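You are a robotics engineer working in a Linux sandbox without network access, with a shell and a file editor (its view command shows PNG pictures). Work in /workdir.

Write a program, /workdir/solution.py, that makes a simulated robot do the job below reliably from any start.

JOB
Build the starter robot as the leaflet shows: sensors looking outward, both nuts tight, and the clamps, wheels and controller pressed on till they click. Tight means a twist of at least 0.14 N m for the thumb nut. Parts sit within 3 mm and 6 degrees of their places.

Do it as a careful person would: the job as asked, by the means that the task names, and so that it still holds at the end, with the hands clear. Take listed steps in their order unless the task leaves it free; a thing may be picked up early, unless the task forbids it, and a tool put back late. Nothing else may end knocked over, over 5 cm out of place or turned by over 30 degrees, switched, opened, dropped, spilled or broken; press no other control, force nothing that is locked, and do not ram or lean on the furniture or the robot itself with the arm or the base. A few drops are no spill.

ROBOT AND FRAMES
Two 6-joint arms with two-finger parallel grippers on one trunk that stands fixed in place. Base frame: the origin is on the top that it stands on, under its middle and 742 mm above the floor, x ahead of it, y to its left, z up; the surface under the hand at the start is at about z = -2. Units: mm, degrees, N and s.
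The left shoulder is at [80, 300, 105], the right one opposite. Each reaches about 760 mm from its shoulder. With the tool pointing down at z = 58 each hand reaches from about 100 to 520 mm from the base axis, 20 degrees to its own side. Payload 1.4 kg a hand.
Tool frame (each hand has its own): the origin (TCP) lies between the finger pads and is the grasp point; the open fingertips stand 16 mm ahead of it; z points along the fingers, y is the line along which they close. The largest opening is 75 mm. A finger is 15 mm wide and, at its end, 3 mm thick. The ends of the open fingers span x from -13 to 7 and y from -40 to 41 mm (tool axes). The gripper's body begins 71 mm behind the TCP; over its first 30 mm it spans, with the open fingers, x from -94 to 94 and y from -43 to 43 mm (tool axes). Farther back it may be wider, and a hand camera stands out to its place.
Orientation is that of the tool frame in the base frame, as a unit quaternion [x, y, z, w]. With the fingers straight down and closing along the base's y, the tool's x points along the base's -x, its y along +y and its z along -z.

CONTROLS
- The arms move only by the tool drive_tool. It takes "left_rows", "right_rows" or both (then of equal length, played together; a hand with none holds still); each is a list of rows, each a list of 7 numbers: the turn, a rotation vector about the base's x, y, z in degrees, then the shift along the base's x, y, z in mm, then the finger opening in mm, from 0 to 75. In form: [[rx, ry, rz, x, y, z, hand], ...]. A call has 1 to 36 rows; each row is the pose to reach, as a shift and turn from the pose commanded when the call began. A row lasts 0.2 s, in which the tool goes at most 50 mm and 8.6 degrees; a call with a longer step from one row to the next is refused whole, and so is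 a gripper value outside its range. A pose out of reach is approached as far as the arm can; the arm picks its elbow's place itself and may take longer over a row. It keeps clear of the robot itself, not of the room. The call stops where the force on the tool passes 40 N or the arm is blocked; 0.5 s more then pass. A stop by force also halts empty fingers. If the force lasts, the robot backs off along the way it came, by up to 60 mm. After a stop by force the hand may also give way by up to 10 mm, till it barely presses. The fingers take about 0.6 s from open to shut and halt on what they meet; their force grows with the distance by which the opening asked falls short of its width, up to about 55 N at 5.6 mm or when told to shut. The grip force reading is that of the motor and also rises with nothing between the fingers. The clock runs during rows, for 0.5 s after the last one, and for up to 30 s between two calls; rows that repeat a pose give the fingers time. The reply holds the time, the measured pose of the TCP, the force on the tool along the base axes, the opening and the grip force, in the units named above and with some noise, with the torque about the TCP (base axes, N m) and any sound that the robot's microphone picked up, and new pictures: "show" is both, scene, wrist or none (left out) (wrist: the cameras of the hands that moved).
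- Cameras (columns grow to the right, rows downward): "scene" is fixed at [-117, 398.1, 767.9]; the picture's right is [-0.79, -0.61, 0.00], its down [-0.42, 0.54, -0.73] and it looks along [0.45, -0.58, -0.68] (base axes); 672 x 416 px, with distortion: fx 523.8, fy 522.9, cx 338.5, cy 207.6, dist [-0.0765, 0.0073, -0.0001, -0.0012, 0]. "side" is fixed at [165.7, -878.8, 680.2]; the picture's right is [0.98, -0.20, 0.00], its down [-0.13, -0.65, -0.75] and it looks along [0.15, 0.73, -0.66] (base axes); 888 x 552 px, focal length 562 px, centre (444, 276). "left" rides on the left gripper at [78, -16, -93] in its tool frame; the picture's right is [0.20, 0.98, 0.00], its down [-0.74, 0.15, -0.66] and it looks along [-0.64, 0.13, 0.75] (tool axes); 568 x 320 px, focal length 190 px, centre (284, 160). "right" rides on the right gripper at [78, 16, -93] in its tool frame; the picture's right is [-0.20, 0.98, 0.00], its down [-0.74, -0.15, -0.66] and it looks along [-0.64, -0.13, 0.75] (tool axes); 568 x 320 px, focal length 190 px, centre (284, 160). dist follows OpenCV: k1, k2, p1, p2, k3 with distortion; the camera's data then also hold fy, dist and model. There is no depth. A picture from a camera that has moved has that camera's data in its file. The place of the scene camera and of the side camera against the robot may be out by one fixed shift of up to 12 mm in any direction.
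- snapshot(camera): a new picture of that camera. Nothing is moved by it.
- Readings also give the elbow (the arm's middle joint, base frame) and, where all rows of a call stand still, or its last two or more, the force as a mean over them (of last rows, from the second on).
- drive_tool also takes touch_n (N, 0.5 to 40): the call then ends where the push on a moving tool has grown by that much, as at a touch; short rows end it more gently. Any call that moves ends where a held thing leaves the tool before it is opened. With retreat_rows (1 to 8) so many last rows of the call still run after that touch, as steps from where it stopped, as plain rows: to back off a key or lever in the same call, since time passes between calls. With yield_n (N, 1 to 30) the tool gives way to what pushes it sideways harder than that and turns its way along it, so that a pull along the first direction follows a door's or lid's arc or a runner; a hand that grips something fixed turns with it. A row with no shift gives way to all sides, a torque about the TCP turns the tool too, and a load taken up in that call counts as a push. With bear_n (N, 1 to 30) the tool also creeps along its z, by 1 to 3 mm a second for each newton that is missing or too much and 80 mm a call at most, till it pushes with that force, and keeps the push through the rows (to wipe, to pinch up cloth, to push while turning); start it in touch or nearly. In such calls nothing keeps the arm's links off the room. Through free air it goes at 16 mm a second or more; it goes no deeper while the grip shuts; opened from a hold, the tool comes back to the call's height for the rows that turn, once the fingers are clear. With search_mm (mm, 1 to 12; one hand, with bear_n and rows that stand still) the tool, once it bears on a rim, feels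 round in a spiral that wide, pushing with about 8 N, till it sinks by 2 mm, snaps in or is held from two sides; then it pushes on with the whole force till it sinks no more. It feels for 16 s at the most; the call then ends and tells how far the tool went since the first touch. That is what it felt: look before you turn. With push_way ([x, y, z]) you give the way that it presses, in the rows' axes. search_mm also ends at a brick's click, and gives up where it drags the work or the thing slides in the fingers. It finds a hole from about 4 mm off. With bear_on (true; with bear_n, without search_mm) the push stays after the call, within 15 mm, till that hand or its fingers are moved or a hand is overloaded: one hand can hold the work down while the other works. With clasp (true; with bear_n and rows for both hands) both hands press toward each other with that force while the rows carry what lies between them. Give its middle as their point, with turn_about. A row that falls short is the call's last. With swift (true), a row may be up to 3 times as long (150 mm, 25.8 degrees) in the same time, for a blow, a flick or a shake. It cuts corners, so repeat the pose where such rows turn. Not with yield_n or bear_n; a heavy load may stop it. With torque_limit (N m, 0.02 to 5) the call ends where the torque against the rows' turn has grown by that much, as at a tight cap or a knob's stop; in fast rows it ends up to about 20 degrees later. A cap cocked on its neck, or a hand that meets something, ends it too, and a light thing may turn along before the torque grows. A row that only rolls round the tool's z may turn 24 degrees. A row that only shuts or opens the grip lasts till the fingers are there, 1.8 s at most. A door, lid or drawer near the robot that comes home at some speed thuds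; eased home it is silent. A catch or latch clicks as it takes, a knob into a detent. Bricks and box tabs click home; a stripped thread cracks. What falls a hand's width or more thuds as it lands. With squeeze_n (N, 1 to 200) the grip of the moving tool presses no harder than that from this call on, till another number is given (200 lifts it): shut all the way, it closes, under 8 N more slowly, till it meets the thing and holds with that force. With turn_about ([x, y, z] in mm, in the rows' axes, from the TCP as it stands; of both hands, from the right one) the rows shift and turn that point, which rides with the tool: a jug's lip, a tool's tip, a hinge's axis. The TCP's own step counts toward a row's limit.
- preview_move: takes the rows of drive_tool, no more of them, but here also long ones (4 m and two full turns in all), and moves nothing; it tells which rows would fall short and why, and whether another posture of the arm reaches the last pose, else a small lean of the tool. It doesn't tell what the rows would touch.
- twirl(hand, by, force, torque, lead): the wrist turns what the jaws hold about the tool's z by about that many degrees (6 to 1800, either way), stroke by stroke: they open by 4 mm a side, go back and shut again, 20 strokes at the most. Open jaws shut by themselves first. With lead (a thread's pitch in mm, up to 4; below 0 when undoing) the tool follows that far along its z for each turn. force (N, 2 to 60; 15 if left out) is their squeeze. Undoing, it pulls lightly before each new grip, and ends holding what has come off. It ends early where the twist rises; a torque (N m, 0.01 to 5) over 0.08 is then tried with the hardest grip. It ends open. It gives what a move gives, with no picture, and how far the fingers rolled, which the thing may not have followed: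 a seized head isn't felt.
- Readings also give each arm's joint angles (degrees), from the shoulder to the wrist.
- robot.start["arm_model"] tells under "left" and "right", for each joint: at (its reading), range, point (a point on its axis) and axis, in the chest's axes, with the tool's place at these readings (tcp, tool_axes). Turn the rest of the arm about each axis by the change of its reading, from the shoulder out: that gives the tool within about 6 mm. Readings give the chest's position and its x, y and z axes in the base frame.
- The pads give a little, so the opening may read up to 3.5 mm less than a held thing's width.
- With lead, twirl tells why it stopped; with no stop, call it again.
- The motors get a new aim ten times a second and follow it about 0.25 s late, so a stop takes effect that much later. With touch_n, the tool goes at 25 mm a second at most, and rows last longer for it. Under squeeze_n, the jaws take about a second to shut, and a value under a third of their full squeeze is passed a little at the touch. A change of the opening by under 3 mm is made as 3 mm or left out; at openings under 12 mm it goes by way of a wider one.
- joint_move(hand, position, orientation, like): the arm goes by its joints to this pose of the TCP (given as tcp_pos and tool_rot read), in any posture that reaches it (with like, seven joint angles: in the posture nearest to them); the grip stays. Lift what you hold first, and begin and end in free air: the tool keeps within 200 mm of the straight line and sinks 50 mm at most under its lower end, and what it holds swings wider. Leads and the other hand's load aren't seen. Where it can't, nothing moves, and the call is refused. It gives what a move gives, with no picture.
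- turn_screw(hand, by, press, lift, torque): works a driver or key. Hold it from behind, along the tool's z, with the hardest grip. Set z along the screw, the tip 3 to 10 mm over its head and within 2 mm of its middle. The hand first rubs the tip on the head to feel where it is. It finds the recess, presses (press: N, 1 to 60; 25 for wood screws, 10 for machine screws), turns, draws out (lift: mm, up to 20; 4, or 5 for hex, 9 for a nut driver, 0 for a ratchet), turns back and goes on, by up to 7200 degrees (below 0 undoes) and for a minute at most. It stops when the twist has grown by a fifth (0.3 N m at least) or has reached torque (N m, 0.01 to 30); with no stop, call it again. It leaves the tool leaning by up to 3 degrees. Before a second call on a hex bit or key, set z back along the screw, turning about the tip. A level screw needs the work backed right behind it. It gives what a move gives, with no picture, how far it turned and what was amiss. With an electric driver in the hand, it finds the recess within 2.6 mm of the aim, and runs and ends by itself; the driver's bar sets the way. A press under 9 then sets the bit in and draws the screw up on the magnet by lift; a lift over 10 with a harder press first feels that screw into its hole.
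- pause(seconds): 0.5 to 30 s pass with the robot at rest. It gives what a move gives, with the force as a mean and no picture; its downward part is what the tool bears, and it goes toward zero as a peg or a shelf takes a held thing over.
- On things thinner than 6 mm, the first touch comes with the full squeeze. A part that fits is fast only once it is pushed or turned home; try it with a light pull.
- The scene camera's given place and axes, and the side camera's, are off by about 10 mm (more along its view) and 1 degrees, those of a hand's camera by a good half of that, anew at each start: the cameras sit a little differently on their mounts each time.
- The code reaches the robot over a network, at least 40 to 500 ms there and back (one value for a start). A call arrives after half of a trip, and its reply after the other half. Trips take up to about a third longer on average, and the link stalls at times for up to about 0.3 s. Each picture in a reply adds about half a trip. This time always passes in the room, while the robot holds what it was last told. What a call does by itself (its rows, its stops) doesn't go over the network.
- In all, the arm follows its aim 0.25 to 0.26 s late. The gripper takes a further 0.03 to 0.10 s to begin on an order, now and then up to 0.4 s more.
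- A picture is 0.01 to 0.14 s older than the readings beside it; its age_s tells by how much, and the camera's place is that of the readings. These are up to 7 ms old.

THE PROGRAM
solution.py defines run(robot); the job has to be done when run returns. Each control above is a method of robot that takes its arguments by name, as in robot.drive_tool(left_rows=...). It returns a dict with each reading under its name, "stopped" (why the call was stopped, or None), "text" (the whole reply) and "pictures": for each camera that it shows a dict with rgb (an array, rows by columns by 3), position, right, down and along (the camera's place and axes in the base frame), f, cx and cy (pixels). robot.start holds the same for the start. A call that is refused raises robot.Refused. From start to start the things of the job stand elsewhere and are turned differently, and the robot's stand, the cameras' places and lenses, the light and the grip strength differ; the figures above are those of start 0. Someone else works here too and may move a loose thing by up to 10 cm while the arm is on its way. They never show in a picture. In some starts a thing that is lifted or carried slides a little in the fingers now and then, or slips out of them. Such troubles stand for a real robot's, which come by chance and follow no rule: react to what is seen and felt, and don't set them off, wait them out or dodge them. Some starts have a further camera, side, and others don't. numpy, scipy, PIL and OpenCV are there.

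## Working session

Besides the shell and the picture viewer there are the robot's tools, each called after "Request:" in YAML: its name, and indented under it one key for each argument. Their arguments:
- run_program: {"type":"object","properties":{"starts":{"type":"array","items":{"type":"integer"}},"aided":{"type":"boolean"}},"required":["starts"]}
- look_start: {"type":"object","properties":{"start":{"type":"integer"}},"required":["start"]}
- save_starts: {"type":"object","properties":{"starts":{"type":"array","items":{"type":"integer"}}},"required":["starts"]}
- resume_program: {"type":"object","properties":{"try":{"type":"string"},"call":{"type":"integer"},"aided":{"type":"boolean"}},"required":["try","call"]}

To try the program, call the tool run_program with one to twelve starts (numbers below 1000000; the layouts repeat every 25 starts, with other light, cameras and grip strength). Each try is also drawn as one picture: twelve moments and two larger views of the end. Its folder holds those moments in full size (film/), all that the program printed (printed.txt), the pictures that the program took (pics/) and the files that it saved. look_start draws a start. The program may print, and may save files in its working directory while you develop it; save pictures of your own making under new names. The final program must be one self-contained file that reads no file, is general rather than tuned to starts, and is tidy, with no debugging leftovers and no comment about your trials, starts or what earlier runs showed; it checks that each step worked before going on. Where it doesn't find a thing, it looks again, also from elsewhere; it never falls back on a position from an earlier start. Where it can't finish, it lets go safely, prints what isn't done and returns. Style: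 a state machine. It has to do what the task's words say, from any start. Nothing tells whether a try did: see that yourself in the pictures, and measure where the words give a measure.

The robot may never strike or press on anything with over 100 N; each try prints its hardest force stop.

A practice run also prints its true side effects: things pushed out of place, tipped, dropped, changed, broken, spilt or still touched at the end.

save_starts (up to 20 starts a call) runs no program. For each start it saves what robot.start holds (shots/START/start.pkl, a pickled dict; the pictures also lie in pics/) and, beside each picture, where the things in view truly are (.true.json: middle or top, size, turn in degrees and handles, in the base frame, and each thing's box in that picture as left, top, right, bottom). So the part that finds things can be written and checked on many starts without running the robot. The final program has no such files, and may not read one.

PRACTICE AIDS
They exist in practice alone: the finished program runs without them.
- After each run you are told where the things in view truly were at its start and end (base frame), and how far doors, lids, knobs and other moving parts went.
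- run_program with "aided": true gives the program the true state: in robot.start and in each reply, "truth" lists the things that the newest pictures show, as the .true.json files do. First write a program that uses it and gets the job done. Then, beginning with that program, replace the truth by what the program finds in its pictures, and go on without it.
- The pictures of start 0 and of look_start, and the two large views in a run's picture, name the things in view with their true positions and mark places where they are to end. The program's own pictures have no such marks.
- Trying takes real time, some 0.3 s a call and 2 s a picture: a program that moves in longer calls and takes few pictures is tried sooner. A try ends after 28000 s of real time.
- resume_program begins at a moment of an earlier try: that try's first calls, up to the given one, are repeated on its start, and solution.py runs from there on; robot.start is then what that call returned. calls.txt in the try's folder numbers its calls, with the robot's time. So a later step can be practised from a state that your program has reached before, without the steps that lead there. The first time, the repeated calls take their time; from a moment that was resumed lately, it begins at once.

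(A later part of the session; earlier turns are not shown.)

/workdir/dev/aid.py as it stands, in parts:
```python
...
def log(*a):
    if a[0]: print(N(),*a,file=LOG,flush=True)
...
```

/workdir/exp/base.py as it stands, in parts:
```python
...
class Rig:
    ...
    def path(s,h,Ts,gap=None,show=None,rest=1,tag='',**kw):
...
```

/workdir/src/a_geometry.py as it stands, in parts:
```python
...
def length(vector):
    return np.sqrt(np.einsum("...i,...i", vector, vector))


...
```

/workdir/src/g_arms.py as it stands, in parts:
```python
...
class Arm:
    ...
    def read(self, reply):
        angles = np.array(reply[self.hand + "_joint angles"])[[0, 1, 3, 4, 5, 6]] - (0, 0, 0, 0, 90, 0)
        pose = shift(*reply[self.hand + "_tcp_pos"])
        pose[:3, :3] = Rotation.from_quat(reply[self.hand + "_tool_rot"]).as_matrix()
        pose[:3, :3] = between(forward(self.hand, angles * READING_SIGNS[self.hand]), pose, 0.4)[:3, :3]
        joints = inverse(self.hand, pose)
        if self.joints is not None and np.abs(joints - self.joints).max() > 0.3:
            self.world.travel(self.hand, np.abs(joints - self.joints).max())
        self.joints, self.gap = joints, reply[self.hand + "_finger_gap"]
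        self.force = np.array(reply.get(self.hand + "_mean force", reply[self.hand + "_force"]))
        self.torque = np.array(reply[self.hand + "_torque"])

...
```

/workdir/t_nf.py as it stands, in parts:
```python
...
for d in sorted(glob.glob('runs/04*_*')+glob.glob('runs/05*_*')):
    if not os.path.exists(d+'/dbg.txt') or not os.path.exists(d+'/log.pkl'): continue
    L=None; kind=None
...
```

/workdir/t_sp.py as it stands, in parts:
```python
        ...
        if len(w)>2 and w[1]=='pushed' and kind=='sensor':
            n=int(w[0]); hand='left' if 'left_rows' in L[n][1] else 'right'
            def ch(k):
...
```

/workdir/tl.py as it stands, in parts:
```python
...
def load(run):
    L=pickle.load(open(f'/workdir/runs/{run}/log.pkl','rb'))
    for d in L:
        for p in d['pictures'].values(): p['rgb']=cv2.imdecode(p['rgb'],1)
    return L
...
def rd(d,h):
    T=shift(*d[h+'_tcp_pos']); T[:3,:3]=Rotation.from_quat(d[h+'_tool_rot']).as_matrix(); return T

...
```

```bash
cd /workdir && grep -n "def clearance" -A22 src/h_room.py | cut -c1-150; cat > t_ss.py <<'E'
# sensor set-downs: tilt before and after
from tl import *
for d in sorted(glob.glob('runs/0[3-9]*_*')):
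    if not os.path.exists(d+'/dbg.txt') or not os.path.exists(d+'/log.pkl') or d<'runs/'+sys.argv[1]: continue
    L=None; kind=None
    for l in open(d+'/dbg.txt'):
        w=l.split()
        if len(w)>2 and w[1]=='plan': kind=w[2]; ti=l[l.rindex('['):].strip()
        if len(w)>2 and w[1]=='set' and kind=='sensor':
            L=L or pickle.load(open(d+'/log.pkl','rb')); n=int(w[0]); hand='left' if 'left_rows' in L[n][1] else 'right'; p=np.array(L[n][2][hand+'_tcp_pos'])
            def tr(ks):
                T=next((L[k][2]['truth'] for k in ks if k<len(L) and L[k][2].get('pictures') and 'truth' in L[k][2]),[]); t=min([t for t in T if 'sensor' in t['name']],key=lambda t:length(t['centre']-p),default=None)
                return t and (t['tilt'] if length(t['centre']-p)<50 else None)
            print(d[5:].replace('_start','_'),n,ti,w[2],tr(range(n,0,-1)),'->',tr(range(n,n+8)),'gap',[round(L[k][2][hand+'_finger_gap']) for k in (n,n+2)],'moves',*[np.subtract(L[k+1][2][hand+'_tcp_pos'],L[k][2][hand+'_tcp_pos']) for k in range(n-1,n+2)])
E
python3 t_ss.py 039 | cut -c1-150
```

```text
106:    def clearance(self, arm, tool, gap, obstacles, load=None):
107-        """How many mm the arm has to spare with its tool at this pose; the fingers need none, the rest some."""
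108-        table, back, hand, tips = self.world.table, inv(tool), (HAND_HULL, HAND_POINTS), finger_shape(round(gap))
109-        hull = carry(tool, HAND_POINTS)
110-        spare = [AMPLE, carry(tool, tips[0].corners)[:, 2].min() - table, hull[:, 2].min() - table - 3,
111-                 FIXTURES.distance(np.vstack([hull, carry(tool, tips[0].corners)]), FAR) - 6 + self.setbacks]
112-        if load:
113-            spare.append(carry(tool @ load.offset, load.kind.solid.corners)[:, 2].min() - table)
114-        for kind, pose in obstacles:
115-            shape, tall = (kind.solid, kind.skeleton), kind.name == "leaflet"
116-            spare += [gap_between(tips, shape, back @ pose) - 8 * tall, gap_between(hand, shape, back @ pose) - 3 - 8 * tall]
117-            if tall:
118-                links = link_points(arm.hand, inverse(arm.hand, tool))[7:-8]
119-                wall = min(SURROUNDINGS.distance(carry(inv(pose), links), 80) - 45, SURROUNDINGS.distance(carry(inv(pose), hull), 80) - 15,
120-                           length(links[:, :2] - MAST).min() - 75)
121-                spare += [kind.solid.distance(carry(inv(pose), links), 80) - 50, max(wall, wall / 3)]
122-            if load:
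123-                spare.append(gap_between((load.kind.solid, load.kind.skeleton), shape, inv(load.offset) @ back @ pose))
124-        return min(spare)
125-
126-    def raised(self, arm, joints, height):
127-        """The posture with the tool lifted to this height."""
128-        pose = forward(arm.hand, joints)
039_3 359 [-23, -23] -0.3 1 -> 0 gap [17, 28] moves [0.1 1.2 0.3] [-0.4 -0.3 -1.1] [-0.1  0.7  0.1]
040_12 421 [0, 0] 0.8 0 -> 0 gap [17, 28] moves [-0.1  0.1  0.1] [ 0.1  0.1 -0.6] [-0.2  0.   0.1]
043_0 354 [-23, -23] -0.0 1 -> 0 gap [8, 18] moves [-0.2 -0.6  0. ] [-0.8  0.6 -2. ] [0. 0. 0.]
043_13 345 [0, 0] 0.7 0 -> 67 gap [17, 28] moves [ 0.1 -0.3  0.1] [-0.2  0.1 -0.5] [ 0.7 -1.8  0.3]
043_14 630 [-11, -11] -0.3 1 -> 0 gap [17, 28] moves [-0.1 -0.4  0.2] [-1.   0.7 -2.2] [-1.5  0.2 -0.6]
043_19 411 [-11, -11] 1.2 1 -> 0 gap [17, 28] moves [-0.1  0.1  0.1] [ 0.1  0.1 -1.4] [0.  0.  0.1]
043_22 405 [0, 0] 0.1 0 -> 0 gap [17, 28] moves [-0.2 -0.1  0.3] [ 0.3 -0.3 -0.4] [-0.4  0.4 -0.3]
043_22 446 [-11, -11] 1.4 0 -> 0 gap [17, 28] moves [ 0.4 -0.2  0.1] [-0.3  0.1 -1.8] [-0.2 -0.2 -0.4]
043_22 491 [22, 22] 0.5 0 -> 1 gap [17, 28] moves [ 0.1 -0.3  0.2] [ 0.   0.3 -0.1] [ 0.2 -1.2 -0.3]
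043_37 369 [11, 11] 0.6 2 -> 0 gap [18, 28] moves [-0.3  0.   0.3] [ 0.  -0.1 -2. ] [-0.8  0.7  0.1]
043_37 426 [-34, -34] -0.3 1 -> 0 gap [8, 18] moves [0.1 0.3 0.1] [-0.2 -0.4 -1. ] [ 0.1 -0.1 -0.3]
044_1 42 [0] -2.0 1 -> 0 gap [17, 28] moves [-0.1 -0.1  0.1] [0. 0. 0.] [0.  0.1 0.1]
044_3 310 [-8, -8] -0.3 91 -> 90 gap [17, 23] moves [ 0.1 -0.1  0.1] [ 0.1 -0.1 -0.1] [0.8 1.  0. ]
044_3 329 [34, -48] 0.1 8 -> 90 gap [17, 28] moves [ 0.  -0.1  0.2] [ 0.4 -0.7 -0.1] [ 0.3  0.8 -0.7]
044_3 352 [-3, -3] 0.4 90 -> 90 gap [17, 28] moves [0.2 0.2 0.3] [0.  0.1 0. ] [ 0.6 -0.6  0.6]
044_3 372 [-45, 37] 2.5 8 -> 90 gap [17, 28] moves [-0.1  0.2  0.4] [-0.1 -0.2 -0.1] [-0.6  0.1 -0.4]
044_3 393 [-3, -3] -0.8 90 -> 90 gap [17, 27] moves [-0.2  0.3  0.1] [ 0.1 -0.2  0. ] [-0.1 -0.1  0. ]
044_3 418 [-45, 37] 0.7 8 -> 90 gap [17, 28] moves [-0.1 -0.1  0.2] [0.  0.2 0. ] [-0.1 -0.1 -0.7]
044_3 440 [3, 3] -0.4 90 -> 90 gap [17, 24] moves [-0.1  0.2  0.1] [0.4 0.1 0.2] [ 0.5  0.5 -0.5]
044_3 459 [34, -48] -0.4 8 -> 90 gap [17, 28] moves [ 0.  -0.5  0.1] [-0.2  0.5  0. ] [ 0.   0.1 -0.1]
044_3 478 [-3, -3] -0.3 90 -> 90 gap [17, 22] moves [-0.1  0.1  0.1] [0. 0. 0.] [-0.3  0.2 -0.6]
044_3 498 [-45, 37] 1.3 9 -> 90 gap [17, 28] moves [ 0.2 -0.4  0.4] [-0.1  0.2  0. ] [0. 0. 0.]
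044_3 520 [3, 3] -0.7 90 -> 90 gap [17, 24] moves [ 0.3 -0.3  0. ] [0.  0.  0.3] [ 0.3 -0.6 -0.6]
044_3 541 [34, -48] -0.1 8 -> 90 gap [17, 28] moves [0.  0.3 0.3] [-0.2  0.2 -0.1] [ 0.4 -0.1  0. ]
044_3 561 [-3, -3] -0.7 90 -> 90 gap [17, 22] moves [0.1 0.2 0.1] [ 0.2 -0.1  0.1] [ 0.6 -0.7 -0.7]
044_3 582 [-45, 37] 0.6 8 -> 90 gap [17, 28] moves [0.  0.  0.2] [ 0.1 -0.2  0. ] [ 0.  -0.3 -0.7]
044_3 604 [3, 3] 0.8 90 -> 90 gap [17, 23] moves [-0.2  0.2  0.3] [-0.2  0.  -0.3] [ 0.2 -1.1 -0.5]
044_3 624 [34, -48] 0.0 8 -> 90 gap [17, 28] moves [0.  0.  0.1] [0.  0.2 0. ] [1.  0.1 0. ]
044_3 644 [-3, -3] 0.4 90 -> 90 gap [17, 24] moves [0.1 0.2 0.4] [ 0.4  0.4 -0.2] [ 0.6 -0.6 -0.7]
044_3 665 [-45, 37] 3.5 8 -> 90 gap [17, 28] moves [-0.3 -0.1  0.6] [ 1.2  0.1 -1.2] [0.1 0.  0. ]
044_3 684 [-3, -3] -0.2 90 -> 90 gap [17, 22] moves [ 0.   0.1 -0.3] [-0.2 -0.2  0.1] [ 1.3 -0.1 -0.1]
044_3 702 [-45, 37] 2.4 8 -> 90 gap [17, 28] moves [ 0.2 -0.3  0.3] [ 0.8  0.2 -0.1] [-0.5  0.2 -0.3]
044_3 724 [-3, -3] 0.0 90 -> 90 gap [17, 23] moves [-0.4 -0.4  0.2] [0.2 0.2 0. ] [ 0.3 -0.4 -0.3]
044_3 744 [-45, 37] 2.3 8 -> 90 gap [17, 28] moves [-0.1 -0.5  0.4] [ 0.1  0.5 -0.1] [-0.7  0.   0.3]
044_3 763 [34, -48] 0.2 8 -> 90 gap [17, 28] moves [ 0.6 -0.4  0.1] [-0.1 -0.1 -0.1] [-1.1 -1.2 -3.2]
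044_3 782 [-3, -3] -1.0 90 -> 90 gap [17, 23] moves [-0.1  0.   0. ] [ 0.1 -0.1  0. ] [-0.1  0.1  0. ]
044_3 801 [-45, 37] 0.6 9 -> 90 gap [17, 28] moves [ 0.1 -0.3  0.2] [ 0.7 -0.2  0. ] [ 0.3  0.  -0.1]
044_3 821 [3, 3] -0.5 90 -> 90 gap [17, 22] moves [ 0.  -0.2  0.2] [-0.1  0.1  0. ] [-0.4  0.1  0.2]
044_3 848 [34, -48] -0.0 9 -> 90 gap [17, 28] moves [0.  0.  0.2] [-0.2  0.4  0.2] [ 0.1 -0.7 -1.4]
044_3 868 [3, 3] -1.0 90 -> 90 gap [17, 23] moves [ 0.2 -0.4  0.3] [-0.6 -0.2 -0.3] [1.8 0.9 0.1]
044_3 889 [34, -48] -0.1 8 -> 90 gap [17, 28] moves [-0.2  0.3  0.2] [0.  0.1 0. ] [ 0.3 -0.1  0.1]
044_3 910 [-3, -3] -0.1 90 -> 90 gap [17, 28] moves [ 0.1  0.4 -0.1] [ 0.1  0.2 -0.1] [ 0.2  0.1 -1.9]
044_3 930 [-45, 37] 3.4 9 -> 90 gap [17, 28] moves [-0.1  0.5  0.3] [-0.5  0.4 -0.1] [-0.4  0.2  0.2]
044_3 949 [3, 3] 0.4 90 -> 90 gap [17, 23] moves [ 0.2 -0.3  0.1] [ 0.5 -0.4 -0.1] [-0.5  0.1  0. ]
044_3 969 [34, -48] 0.2 8 -> 90 gap [17, 28] moves [0.  0.  0.3] [ 0.   0.1 -0.1] [-1.8 -0.2 -1.6]
044_3 991 [-3, -3] -0.3 90 -> 90 gap [17, 24] moves [-0.2  0.   0.5] [ 0.   0.3 -0.2] [-0.2 -0.1  0.1]
044_3 1011 [-45, 37] 1.4 9 -> 90 gap [17, 28] moves [ 0.4 -0.8  0.4] [-0.1  0.2 -0.4] [-0.4  0.5 -0.6]
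044_3 1033 [3, 3] -0.9 90 -> 90 gap [17, 22] moves [ 0.3 -0.6  0.4] [ 0.   0.  -0.1] [0. 0. 0.]
044_3 1052 [-45, 37] 0.9 9 -> 90 gap [17, 28] moves [0.  0.1 0.2] [ 0.3 -0.3 -0.1] [-0.1  0.  -1.8]
044_3 1073 [3, 3] -0.8 90 -> 90 gap [17, 22] moves [-0.1  0.   0.2] [0.  0.9 0.1] [-0.5  0.2 -0.3]
044_3 1095 [-45, 37] 1.1 9 -> 90 gap [17, 28] moves [ 0.5 -0.2  0.2] [ 0.   0.1 -0.3] [ 0.   0.1 -0.5]
044_3 1114 [3, 3] 0.2 90 -> 90 gap [17, 24] moves [-0.1  0.1  0.1] [ 0.4 -0.1  0.1] [0.6 0.4 0. ]
044_3 1133 [34, -48] 0.1 8 -> 90 gap [17, 28] moves [0.  0.  0.2] [ 0.   0.  -0.1] [ 1.1 -0.1  0.1]
044_3 1153 [-3, -3] -0.6 90 -> 90 gap [17, 23] moves [0.  0.2 0.2] [-0.3  0.  -0.2] [-0.7  0.2  0.1]
044_3 1174 [-45, 37] 1.2 8 -> 90 gap [17, 28] moves [-0.4  0.3  0.2] [ 0.1  0.  -0.2] [0.6 0.6 0. ]
044_3 1196 [3, 3] -0.2 90 -> 90 gap [17, 24] moves [ 0.  -0.2  0.2] [0.  0.8 0.2] [ 0.1 -0.3 -0.1]
044_3 1217 [-45, 37] 2.3 9 -> 90 gap [17, 28] moves [0.4 0.9 0.6] [-0.3 -0.3 -0.6] [0.1 0.1 0. ]
044_3 1236 [3, 3] -0.4 90 -> 90 gap [17, 22] moves [ 0.1 -0.5  0.2] [-0.3  0.1 -0.1] [-1.1  0.1  0.3]
044_3 1257 [-45, 37] 1.3 9 -> 90 gap [17, 28] moves [ 0.3 -0.5  0.4] [-0.2  0.1 -0.3] [0. 0. 0.]
044_3 1281 [3, 3] 0.5 90 -> 90 gap [17, 26] moves [ 0.1 -0.2  0.3] [ 0.1 -0.2  0. ] [-0.1  0.1  0. ]
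044_3 1300 [34, -48] 0.4 8 -> 90 gap [17, 28] moves [0.2 0.1 0.1] [-0.1  0.   0. ] [-0.5 -0.1 -0.7]
044_3 1320 [3, 3] -1.1 90 -> 90 gap [17, 24] moves [-0.5 -0.3  0.3] [ 0.6 -0.2  0.2] [-0.8 -0.5  0.1]
044_3 1341 [34, -48] 0.2 9 -> 90 gap [17, 28] moves [ 0.1 -0.8  0.2] [-0.2  0.8  0.3] [-0.1 -0.3 -0.5]
044_3 1363 [-3, -3] -0.2 90 -> 90 gap [17, 26] moves [-0.1 -0.2  0.2] [ 0.   0.2 -0.1] [-0.3  0.2 -1.7]
044_3 1383 [-45, 37] 3.5 9 -> 90 gap [17, 28] moves [-0.2  0.1  0.5] [-0.1  0.3 -0.1] [-0.9  0.1 -2. ]
044_3 1405 [34, -48] 0.6 8 -> 90 gap [17, 28] moves [ 0.3 -0.7  0.4] [-0.1  0.3  0. ] [ 0.3  0.6 -0.3]
044_3 1427 [-3, -3] -0.7 90 -> 90 gap [17, 23] moves [ 0.1 -0.2  0.1] [ 0.  -0.1 -0.1] [ 0.  -0.1  0. ]
044_3 1448 [-45, 37] 1.8 8 -> 90 gap [17, 28] moves [ 0.  -0.2  0.4] [ 0.1 -0.7 -0.4] [-0.6 -0.3 -2. ]
044_3 1469 [3, 3] -1.2 90 -> 90 gap [17, 24] moves [-0.1  0.5  0.2] [-0.2  0.6  0. ] [ 0.5 -0.3  0.2]
044_3 1487 [-45, 37] 1.9 9 -> 90 gap [17, 28] moves [ 0.3 -0.6  0.5] [0. 0. 0.] [0.2 0.3 0. ]
044_3 1509 [3, 3] -0.4 90 -> 90 gap [17, 23] moves [0.  0.2 0.2] [ 0.1 -0.1 -0.1] [-0.2  0.1  0.2]
044_3 1530 [-45, 37] 0.8 9 -> 90 gap [17, 28] moves [-0.3  0.1  0.1] [0.6 0.2 0. ] [ 0.  -0.3 -0.1]
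044_3 1550 [3, 3] -1.5 90 -> 90 gap [17, 24] moves [ 0.1 -0.7 -0.2] [0.5 0.  0.4] [-0.4  0.5 -0.4]
044_3 1571 [-45, 37] 1.3 9 -> 90 gap [17, 28] moves [ 1.4 -0.5  0.4] [-0.5  0.  -0.3] [0.1 0.  0. ]
044_3 1590 [8, 8] -0.8 90 -> 90 gap [17, 24] moves [-0.5  0.4  0. ] [0.2 0.3 0. ] [-1.5 -0.9  0.3]
044_3 1608 [-45, 37] 1.1 8 -> 90 gap [17, 28] moves [-0.2 -0.1  0.1] [0.  0.1 0. ] [ 0.  -0.1  0. ]
044_3 1627 [3, 3] -0.8 90 -> 90 gap [17, 24] moves [-0.2  0.7  0.1] [ 0.5 -0.5  0.1] [-1.5 -0.1  0. ]
044_3 1646 [-45, 37] 1.0 8 -> 90 gap [17, 28] moves [-0.2 -0.2  0.3] [ 0.7 -0.2 -0.1] [-0.4  0.  -1.6]
044_3 1667 [8, 8] 0.0 90 -> 90 gap [17, 24] moves [-0.3  0.4  0.3] [-0.2  0.8 -0.1] [-0.3 -1.2 -0.3]
044_3 1686 [-45, 37] 0.3 9 -> 90 gap [17, 28] moves [-0.2  0.   0.1] [0.1 0.2 0.1] [ 0.1  0.2 -1. ]
044_3 1706 [8, 8] 0.2 90 -> 90 gap [17, 23] moves [-0.3  0.2  0. ] [ 0.1 -0.2  0.1] [-0.8 -0.5 -0.1]
044_3 1725 [-45, 37] 1.9 8 -> 90 gap [17, 28] moves [-0.2  0.2  0.7] [ 0.2 -0.1 -0.2] [0. 0. 0.]
044_3 1748 [8, 8] -0.9 90 -> 90 gap [17, 23] moves [-0.5  0.8 -0.3] [ 0.3 -0.4  0.1] [ 0.3 -0.3 -0.2]
044_3 1770 [-45, 37] 1.3 8 -> 90 gap [17, 28] moves [ 1.  -0.6  0.3] [-0.5 -0.1 -0.3] [-0.1  0.   0. ]
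044_3 1789 [3, 3] -0.7 90 -> 90 gap [17, 22] moves [0.  0.4 0.1] [-0.2  0.   0. ] [-0.9 -0.1  0.2]
044_3 1808 [-45, 37] 2.1 8 -> 90 gap [17, 28] moves [-0.2 -0.4  0.5] [-0.1  0.  -0.2] [-1.  -0.9 -2.3]
044_3 1827 [8, 8] -0.8 90 -> 90 gap [17, 24] moves [-0.4 -0.1  0.2] [0.2 0.4 0.2] [ 0.2 -0.2  0. ]
044_3 1848 [-45, 37] 1.7 9 -> 90 gap [17, 28] moves [ 0.  -0.4  0.3] [ 0.1 -0.5 -0.1] [ 0.9  1.6 -0.4]
044_3 1870 [8, 8] -0.5 90 -> 90 gap [17, 23] moves [-0.3  0.2  0.2] [-0.2  0.1 -0.1] [1.  0.4 0. ]
044_3 1890 [-45, 37] 0.9 8 -> 90 gap [17, 28] moves [-0.7  0.8  0.3] [ 0.4 -0.8 -0.2] [-0.2  0.2 -0.8]
044_3 1909 [8, 8] -1.0 90 -> 90 gap [17, 23] moves [-0.2  0.1  0.1] [0.3 0.1 0. ] [1.  0.1 0. ]
044_3 1930 [-45, 37] 1.6 9 -> 90 gap [17, 28] moves [ 0.1 -0.5  0.5] [ 0.   0.2 -0.2] [-0.4  0.  -2. ]
044_3 1949 [8, 8] -0.4 90 -> 90 gap [17, 23] moves [0.1 0.3 0.3] [ 0.  -0.5 -0.1] [-0.1 -0.2  0. ]
044_3 1970 [-45, 37] 0.8 8 -> 90 gap [17, 28] moves [-0.1 -0.1  0.2] [ 0.6 -0.9 -0.1] [-0.3  0.1 -1. ]
044_3 1992 [8, 8] -0.9 90 -> 90 gap [17, 23] moves [-0.4  0.   0.1] [ 0.5 -0.2  0. ] [ 0.1  0.1 -0.1]
044_3 2011 [-45, 37] 1.0 8 -> 90 gap [17, 28] moves [-0.1 -0.3  0.3] [ 0.1  0.  -0.1] [ 0.3  0.8 -0.4]
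044_3 2031 [8, 8] -0.6 91 -> 90 gap [17, 24] moves [-0.2  0.3  0.1] [0.1 0.  0. ] [ 0.6  0.  -0.1]
044_3 2050 [-45, 37] 1.2 8 -> 90 gap [17, 28] moves [-0.3 -0.1  0.3] [-0.2  0.4 -0.1] [-0.3 -0.6 -0.5]
044_3 2072 [8, 8] -0.2 90 -> 90 gap [17, 23] moves [-0.2 -0.2  0.2] [0.1 0.2 0. ] [-0.5 -0.8 -0.3]
044_3 2094 [-45, 37] 1.1 9 -> 90 gap [17, 28] moves [ 0.  -0.5  0.1] [-0.2  0.6  0.1] [-0.1 -0.1 -0.3]
044_3 2116 [8, 8] -0.7 90 -> 90 gap [17, 23] moves [-0.3 -0.5  0.2] [0.3 0.5 0. ] [ 0.5 -0.4 -0.2]
044_3 2137 [-45, 37] 1.5 8 -> 90 gap [17, 28] moves [ 0.1 -0.4  0.2] [0.1 0.2 0. ] [ 0.2 -0.7 -2.5]
044_3 2156 [8, 8] -0.9 90 -> 90 gap [17, 23] moves [ 0.  -0.3  0.3] [ 0.   0.2 -0.1] [-0.1  0.  -0.1]
044_3 2177 [-45, 37] 0.4 9 -> 90 gap [17, 28] moves [ 0.3 -0.3 -0.1] [0.2 0.1 0.1] [-0.5  0.1 -1.5]
044_3 2199 [-3, -3] -0.0 90 -> 90 gap [17, 24] moves [ 0.3 -0.4  0.1] [ 0.  -0.1  0. ] [-0.2 -1.5  0.2]
044_3 2218 [-45, 48] -0.2 90 -> 90 gap [17, 25] moves [ 0.3 -0.4  0.2] [ 0.5 -0.4  0. ] [-0.4  0.2 -0.1]
044_4 76 [0, 0] -0.1 90 -> 90 gap [8, 15] moves [ 0.1 -0.3  0.3] [ 0.   0.  -0.1] [ 0.2 -0.1 -0.1]
044_4 117 [11, 11] -0.7 1 -> 0 gap [17, 28] moves [-0.1 -0.1  0.2] [ 0.  -0.1 -0.1] [0. 0. 0.]
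045_1 371 [0, 0] -1.1 1 -> 0 gap [17, 28] moves [ 0.1 -0.1  0.2] [0.  0.1 0.1] [0.1 0.4 0. ]
045_10 504 [0, 0] 0.2 0 -> 0 gap [17, 28] moves [-0.1  0.1  0. ] [ 0.1 -0.2  0.1] [-0.5 -0.7 -1.7]
045_11 420 [0, 0] 0.9 0 -> 0 gap [17, 28] moves [-0.2  0.3  0.1] [-0.1  0.2 -0.1] [ 0.8 -0.1 -1.5]
045_12 625 [0, 0] -0.4 0 -> 0 gap [17, 28] moves [0.1 0.  0.1] [-1.   0.1 -0.1] [-0.1 -0.8  0.6]
045_12 667 [0, 0] -0.0 0 -> 0 gap [17, 28] moves [-0.2  0.   0.2] [ 0.   0.  -0.1] [-0.2 -0.6 -3.3]
045_15 394 [34, 34] -3.1 1 -> 67 gap [17, 28] moves [-0.5 -0.2 -1. ] [0.5 0.1 0.4] [ 0.2 -0.2  0. ]
045_15 422 [-34, -34] -1.0 1 -> 0 gap [8, 18] moves [-0.2 -0.2  0.2] [ 0.   0.  -0.1] [ 0.   0.3 -0.6]
045_15 480 [-36, 34] 1.9 3 -> 67 gap [17, 23] moves [1.  0.3 0.6] [-0.7 -0.5 -0.4] [-0.3  0.4 -2.4]
045_17 373 [-34, -34] 0.9 2 -> 1 gap [17, 28] moves [0.1 0.3 0.3] [ 0.1  0.1 -0.1] [ 0.5 -0.2  0. ]
045_17 451 [22, 22] -0.8 0 -> 0 gap [17, 24] moves [ 0.3 -0.5  0.1] [0.1 0.3 0. ] [-0.1 -0.8 -1.6]
045_18 505 [-23, -23] 0.6 1 -> 0 gap [17, 28] moves [ 0.4 -0.8 -0.1] [-0.1  0.2  0. ] [-0.3 -0.2 -0.5]
045_23 400 [0, 0] -0.0 0 -> 0 gap [17, 28] moves [ 0.4 -0.3  0.2] [-0.2  0.1 -0.1] [ 0.1 -0.3 -0.5]
045_23 446 [-23, -23] 0.4 1 -> 0 gap [17, 28] moves [0.2 0.  0.1] [ 0.1 -0.1  0. ] [0. 0. 0.]
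045_3 359 [-11, -11] -0.1 1 -> 1 gap [17, 28] moves [-0.1 -0.2  0.3] [ 0.2  0.6 -0.1] [-0.5 -0.1 -1.9]
045_3 408 [-11, -11] -2.0 0 -> 0 gap [17, 28] moves [ 0.3  0.5 -0.2] [0.5 0.2 0.2] [-0.5 -0.6 -3.1]
046_14 385 [-11, -11] -0.6 1 -> 0 gap [17, 28] moves [-0.1  0.1  0.2] [ 0.   0.1 -0.1] [0.  0.1 0. ]
046_25 383 [-11, -11] -0.2 0 -> 0 gap [17, 28] moves [-0.2  0.3  0.3] [-0.2 -0.1 -0.1] [0.2 0.3 0. ]
046_25 424 [-23, -23] -0.2 3 -> 67 gap [8, 18] moves [0.2 0.  0.1] [0.  0.1 0. ] [ 0.3 -0.1 -1.1]
046_25 447 [-33, 34] 0.4 1 -> 0 gap [17, 28] moves [-0.3 -0.1  0.1] [ 0.6 -0.9 -0.2] [ 0.2  0.3 -0.4]
046_31 431 [0, 0] -0.0 1 -> 0 gap [17, 28] moves [-0.1  0.1  0.1] [0.1 0.1 0.1] [ 0.  -0.1 -1.7]
046_31 476 [-23, -23] 0.1 0 -> 0 gap [17, 28] moves [0.  0.1 0.2] [0.2 0.1 0. ] [ 0.   0.1 -1.6]
046_32 370 [0, 0] -0.2 1 -> 0 gap [17, 28] moves [ 0.4 -0.4  0. ] [-0.6  0.   0. ] [-0.2  0.3 -2. ]
046_32 416 [11, 11] 0.5 0 -> 0 gap [17, 28] moves [0.  0.  0.2] [-0.1  0.  -0.1] [0. 0. 0.]
046_32 462 [22, 22] -0.9 1 -> 0 gap [17, 28] moves [-0.3  0.1 -0.3] [0.1 0.1 0. ] [-0.2 -0.1 -1.1]
046_38 331 [0, 0] 1.6 1 -> 0 gap [17, 28] moves [-0.1 -0.4  0.1] [-0.1  0.1 -0.1] [0.  0.2 0.1]
046_44 417 [-11, -11] -0.3 1 -> 0 gap [17, 28] moves [-0.1  0.1  0.1] [0.1 0.  0.1] [ 0.1 -0.1  0. ]
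046_47 317 [-22, -23] -0.8 0 -> 0 gap [17, 28] moves [ 0.1 -0.1  0.1] [-0.1  0.2  0. ] [-1.2 -0.1 -2.2]
046_47 364 [-11, -11] 1.7 1 -> 0 gap [17, 28] moves [0.  0.1 0.3] [-0.1 -0.1  0.1] [ 0.3 -0.4 -2. ]
046_47 408 [22, 22] -1.8 1 -> 0 gap [17, 28] moves [-1.2  0.1 -0.3] [0.2 0.5 0. ] [ 0.   0.  -0.2]
048_50 378 [-23, -23] -1.4 4 -> 67 gap [8, 18] moves [0. 0. 0.] [0. 0. 0.] [ 0.4  0.3 -0.6]
048_50 401 [33, -34] 0.7 0 -> 0 gap [17, 28] moves [-0.1  0.2  0.3] [ 0.  -0.2 -0.2] [-0.3 -0.3 -3. ]
048_52 404 [0, 0] -0.6 1 -> 0 gap [17, 28] moves [-0.2 -1.   0.2] [0.2 0.3 0. ] [-0.1  0.   0. ]
048_52 502 [-22, -22] -0.6 67 -> 67 gap [17, 23] moves [0.1 0.4 0.5] [-0.2  0.  -0.2] [-1.1 -0.3 -0.1]
048_52 523 [-33, 34] 0.5 2 -> 0 gap [17, 28] moves [0.5 0.8 0.5] [ 0.  -1.  -0.1] [ 0.  -0.1 -1. ]
048_56 394 [-23, -23] 0.6 0 -> 0 gap [17, 28] moves [ 0.2 -0.2  0. ] [-0.1  0.5  0.1] [-1.1 -0.3 -2.3]
048_62 424 [0, 0] 1.2 1 -> 1 gap [17, 28] moves [ 0.6 -0.1  0.5] [ 0.1  0.1 -0.2] [ 0.   0.2 -1.6]
048_62 469 [-11, -11] 0.0 0 -> 0 gap [17, 28] moves [-0.3 -0.1  0.2] [-0.2 -0.1  0. ] [-0.4 -1.2 -2.4]
048_64 325 [-11, -11] -0.1 1 -> 0 gap [17, 28] moves [-0.1 -0.2  0.2] [-0.1 -0.2 -0.1] [-0.5  0.2 -2. ]
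048_64 410 [-33, 34] 0.1 1 -> 0 gap [17, 28] moves [-0.2 -0.2  0.2] [ 0.  -0.1  0. ] [0. 0. 0.]
048_66 360 [0, 0] 0.5 0 -> 0 gap [17, 28] moves [-0.1 -0.1  0.2] [-0.3  0.1  0. ] [0. 0. 0.]
048_66 405 [-11, -11] -0.1 0 -> 0 gap [17, 28] moves [0.  0.  0.1] [0.1 0.  0. ] [ 0.3 -0.4 -1.4]
048_68 576 [-11, -11] -0.4 0 -> 0 gap [17, 28] moves [0.2 0.1 0.1] [0.3 0.  0. ] [0. 0. 0.]
048_68 625 [-11, -11] 0.4 0 -> 0 gap [17, 28] moves [-0.5  0.4 -0.2] [0.1 0.1 0.1] [-0.3 -0.1 -0.8]
048_68 674 [-23, -23] 0.8 0 -> 0 gap [17, 28] moves [0.1 0.  0.1] [ 0.1 -0.1 -0.1] [0. 0. 0.]
048_70 419 [11, 11] -0.6 0 -> 0 gap [17, 28] moves [-0.1 -0.3  0.2] [0.1 0.3 0.1] [-0.8  0.2 -3.1]
048_70 470 [0, 0] 0.2 1 -> 67 gap [17, 28] moves [-0.1 -0.1  0.2] [-0.1 -0.1 -0.2] [-0.2 -0.3 -0.8]
048_70 491 [-33, 34] -0.7 0 -> 67 gap [17, 24] moves [0.1 0.  0.3] [-0.2 -0.2 -0.2] [ 0.4  0.8 -0.5]
048_70 520 [-33, 34] 0.7 0 -> 0 gap [17, 28] moves [ 0.  -0.2  0.1] [0. 0. 0.] [ 0.5  0.4 -1.1]
052_51 376 [0, 0] 0.3 0 -> 0 gap [17, 28] moves [ 0.1 -0.1  0.2] [ 0.  -0.1 -0.1] [-0.3 -0.3 -2. ]
052_53 336 [-11, -11] -0.2 0 -> 0 gap [17, 28] moves [ 0.  -0.4  0.2] [-0.1  0.   0. ] [ 0.3  0.  -0.6]
052_53 377 [-11, -11] -0.8 1 -> 0 gap [17, 28] moves [ 0.2 -0.3 -0.1] [-0.1  0.4  0.1] [ 0.5 -0.1  1.9]
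052_57 351 [0, 0] -0.5 0 -> 0 gap [17, 28] moves [-0.5  0.2  0.1] [ 0.1 -0.1  0. ] [-0.3 -0.2 -1.2]
052_57 402 [11, 11] 0.1 0 -> 0 gap [17, 28] moves [-1.1  0.5  0.5] [ 0.7 -0.6 -0.4] [ 0.   0.2 -2.6]
052_57 449 [22, 22] -0.3 0 -> 0 gap [17, 28] moves [-0.2  0.1  0. ] [0.2 0.  0. ] [-0.3 -0.3 -0.4]
052_63 335 [0, 0] -0.1 0 -> 0 gap [17, 28] moves [-0.1  0.1  0.2] [ 0.   0.1 -0.1] [-1.5  0.4 -3.3]
052_65 432 [-34, -34] -0.4 1 -> 67 gap [8, 18] moves [0.1 0.5 0.1] [-0.2  0.2  0.2] [ 1.  -0.2  0.2]
052_65 550 [12, 12] -1.0 68 -> 67 gap [17, 26] moves [-0.2  0.   0.1] [ 0.1 -0.4  0. ] [-1.1 -0.4 -1.8]
052_65 568 [33, -34] 0.6 0 -> 0 gap [17, 28] moves [ 0.1 -0.1  0.1] [ 0.1 -0.2  0. ] [-0.2 -1.1 -2.4]
052_67 430 [22] 0.5 1 -> 0 gap [17, 26] moves [-0.2  0.   0.3] [-0.3 -0.1  0.1] [-0.5 -0.4 -1.4]
052_69 404 [-11, -11] 1.1 1 -> 0 gap [17, 28] moves [0.  0.1 0.2] [ 0.  -0.2  0. ] [-0.4  0.  -1. ]
052_72 327 [0, 0] 1.1 0 -> 1 gap [17, 28] moves [ 0.2 -0.2  0.3] [-0.2 -0.3 -0.2] [ 0.   0.7 -0.4]
052_72 372 [-11, -11] 1.3 0 -> 0 gap [17, 28] moves [ 0.5 -0.2  0.3] [-0.1  0.  -0.3] [0. 0. 0.]
052_72 419 [22, 22] -0.7 0 -> 1 gap [17, 28] moves [ 0.1 -0.3  0. ] [-0.4  0.2  0. ] [ 0.  -0.4 -0.3]
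055_75 364 [-23, -23] 0.4 1 -> 0 gap [8, 18] moves [ 0.1 -0.2  0.2] [ 0.   0.  -0.1] [-0.3 -0.6 -1.4]
055_76 368 [0, 0] -0.6 0 -> 0 gap [17, 28] moves [-0.1  0.   0.1] [0.1 0.1 0. ] [-0.4  0.6 -2.2]
055_77 410 [0, 0] 0.1 0 -> 0 gap [18, 28] moves [ 0.  -0.1  0.1] [ 0.  -0.1 -0.1] [ 0.3  0.1 -1.6]
055_78 393 [0, 0] -0.5 0 -> 0 gap [17, 28] moves [-0.2 -0.1  0.1] [-0.1  0.   0. ] [-0.1  0.  -0.2]
055_78 466 [11, 11] 13.3 1 -> None gap [17, 17] moves [-0.2  0.   0.7] [ 0.  -0.5  1.3] [-4.2 11.  39.9]
055_86 419 [0, 0] 1.0 1 -> 1 gap [17, 28] moves [-0.4  0.1  0.4] [ 0.2 -0.1 -0.1] [-0.3 -0.2 -0.6]
055_87 310 [11, 11] 0.1 0 -> 0 gap [17, 28] moves [-0.4  0.   0.2] [-0.1  0.2  0. ] [ 0.  -0.2 -1.4]
055_87 360 [-34, -34] -0.1 0 -> 0 gap [8, 18] moves [ 0.1 -0.2  0.2] [ 0.   0.  -0.1] [ 0.   0.6 -0.3]
055_88 368 [0, 0] 0.1 1 -> 0 gap [17, 28] moves [ 0.  -0.1  0.2] [ 0.1  0.4 -0.1] [-1.1 -0.5 -2.7]
056_77 53 [-25, 42] 0.5 1 -> 0 gap [17, 23] moves [0.  0.3 0.1] [ 0.2  0.4 -0.2] [-1.  -0.4 -1.7]
057_100 376 [-23, -23] 1.8 0 -> 2 gap [7, 18] moves [ 0.2 -0.1  0. ] [0. 0. 0.] [ 0.1  0.1 -0.5]
057_89 359 [-11, -11] 0.2 1 -> 0 gap [18, 28] moves [0.  0.3 0.2] [ 0.  -0.3 -0.1] [-0.4 -0.3 -1.9]
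057_89 422 [-11, -11] -0.3 None -> None gap [11, 22] moves [ 0.1 -0.1  0.1] [0. 0. 0.] [ 0.1 -0.3 -1.4]
057_89 517 [-9, -9] -1.0 67 -> 67 gap [17, 24] moves [0. 0. 0.] [-0.1  0.3  0.1] [ 1.1 -0.4 -1.4]
057_89 539 [-33, 34] 0.3 1 -> 0 gap [17, 27] moves [0.  0.2 0.2] [-0.2 -0.3 -0.1] [-0.3 -0.1 -0.4]
057_90 425 [-34, -34] 0.4 1 -> 0 gap [8, 18] moves [0.  1.  0.4] [0. 0. 0.] [-0.7 -0.5 -1.6]
057_91 353 [0, 0] 0.1 0 -> 0 gap [17, 28] moves [ 0.5 -0.6  0.1] [-0.6  0.4  0.1] [-0.2  0.1  0. ]
057_91 402 [-11, -11] 0.8 1 -> 0 gap [17, 28] moves [0.2 0.1 0.3] [-0.1 -0.1 -0.2] [-0.2  0.  -0.5]
057_92 413 [22, 22] -0.1 1 -> 90 gap [17, 27] moves [-0.2  0.1  0.1] [ 0.2 -0.1  0. ] [-0.1  0.6 -0.2]
057_94 414 [-11, -11] 0.3 0 -> 0 gap [17, 28] moves [0.1 0.  0.4] [-0.3  0.1 -0.2] [-0.1 -0.5 -0.5]
057_95 377 [11, 11] 0.2 0 -> 0 gap [17, 28] moves [ 0.1 -0.1  0.1] [0.1 0.  0.1] [ 0.4  0.9 -0.1]
057_97 465 [-23, -23] 0.7 1 -> 0 gap [17, 29] moves [0.  0.  0.1] [ 0.1 -0.1  0.1] [ 0.5 -0.1 -0.1]
057_97 512 [-11, -11] -2.8 1 -> 1 gap [17, 28] moves [-0.1  0.1  0.1] [ 0.1 -0.1 -0.1] [0.1 0.  0. ]
057_97 558 [22, 22] -1.9 1 -> 1 gap [17, 28] moves [-0.2  0.   0.1] [0.  0.  0.1] [0. 0. 0.]
057_98 421 [-23, -23] 0.1 1 -> 1 gap [17, 28] moves [0.  0.  0.2] [ 0.2 -0.1  0. ] [-0.4 -0.3 -1.9]
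```

```bash
cd /workdir && wc -l src/*.py && ls runs | tail -15
```

```text
   157 src/a_geometry.py
   125 src/b_solids.py
    74 src/c_shapes.py
   185 src/d_picture.py
    92 src/e_world.py
   176 src/f_kit.py
   151 src/g_arms.py
   211 src/h_room.py
   149 src/i_eyes.py
    44 src/ia_leaflet.py
   143 src/ia_spotting.py
   246 src/ib_survey.py
   326 src/j_plans.py
   363 src/k_skills.py
   152 src/l_fastening.py
   207 src/m_builder.py
  2801 total
055_start87
055_start88
056_start77
057_start100
057_start124
057_start89
057_start90
057_start91
057_start92
057_start93
057_start94
057_start95
057_start96
057_start97
057_start98
```

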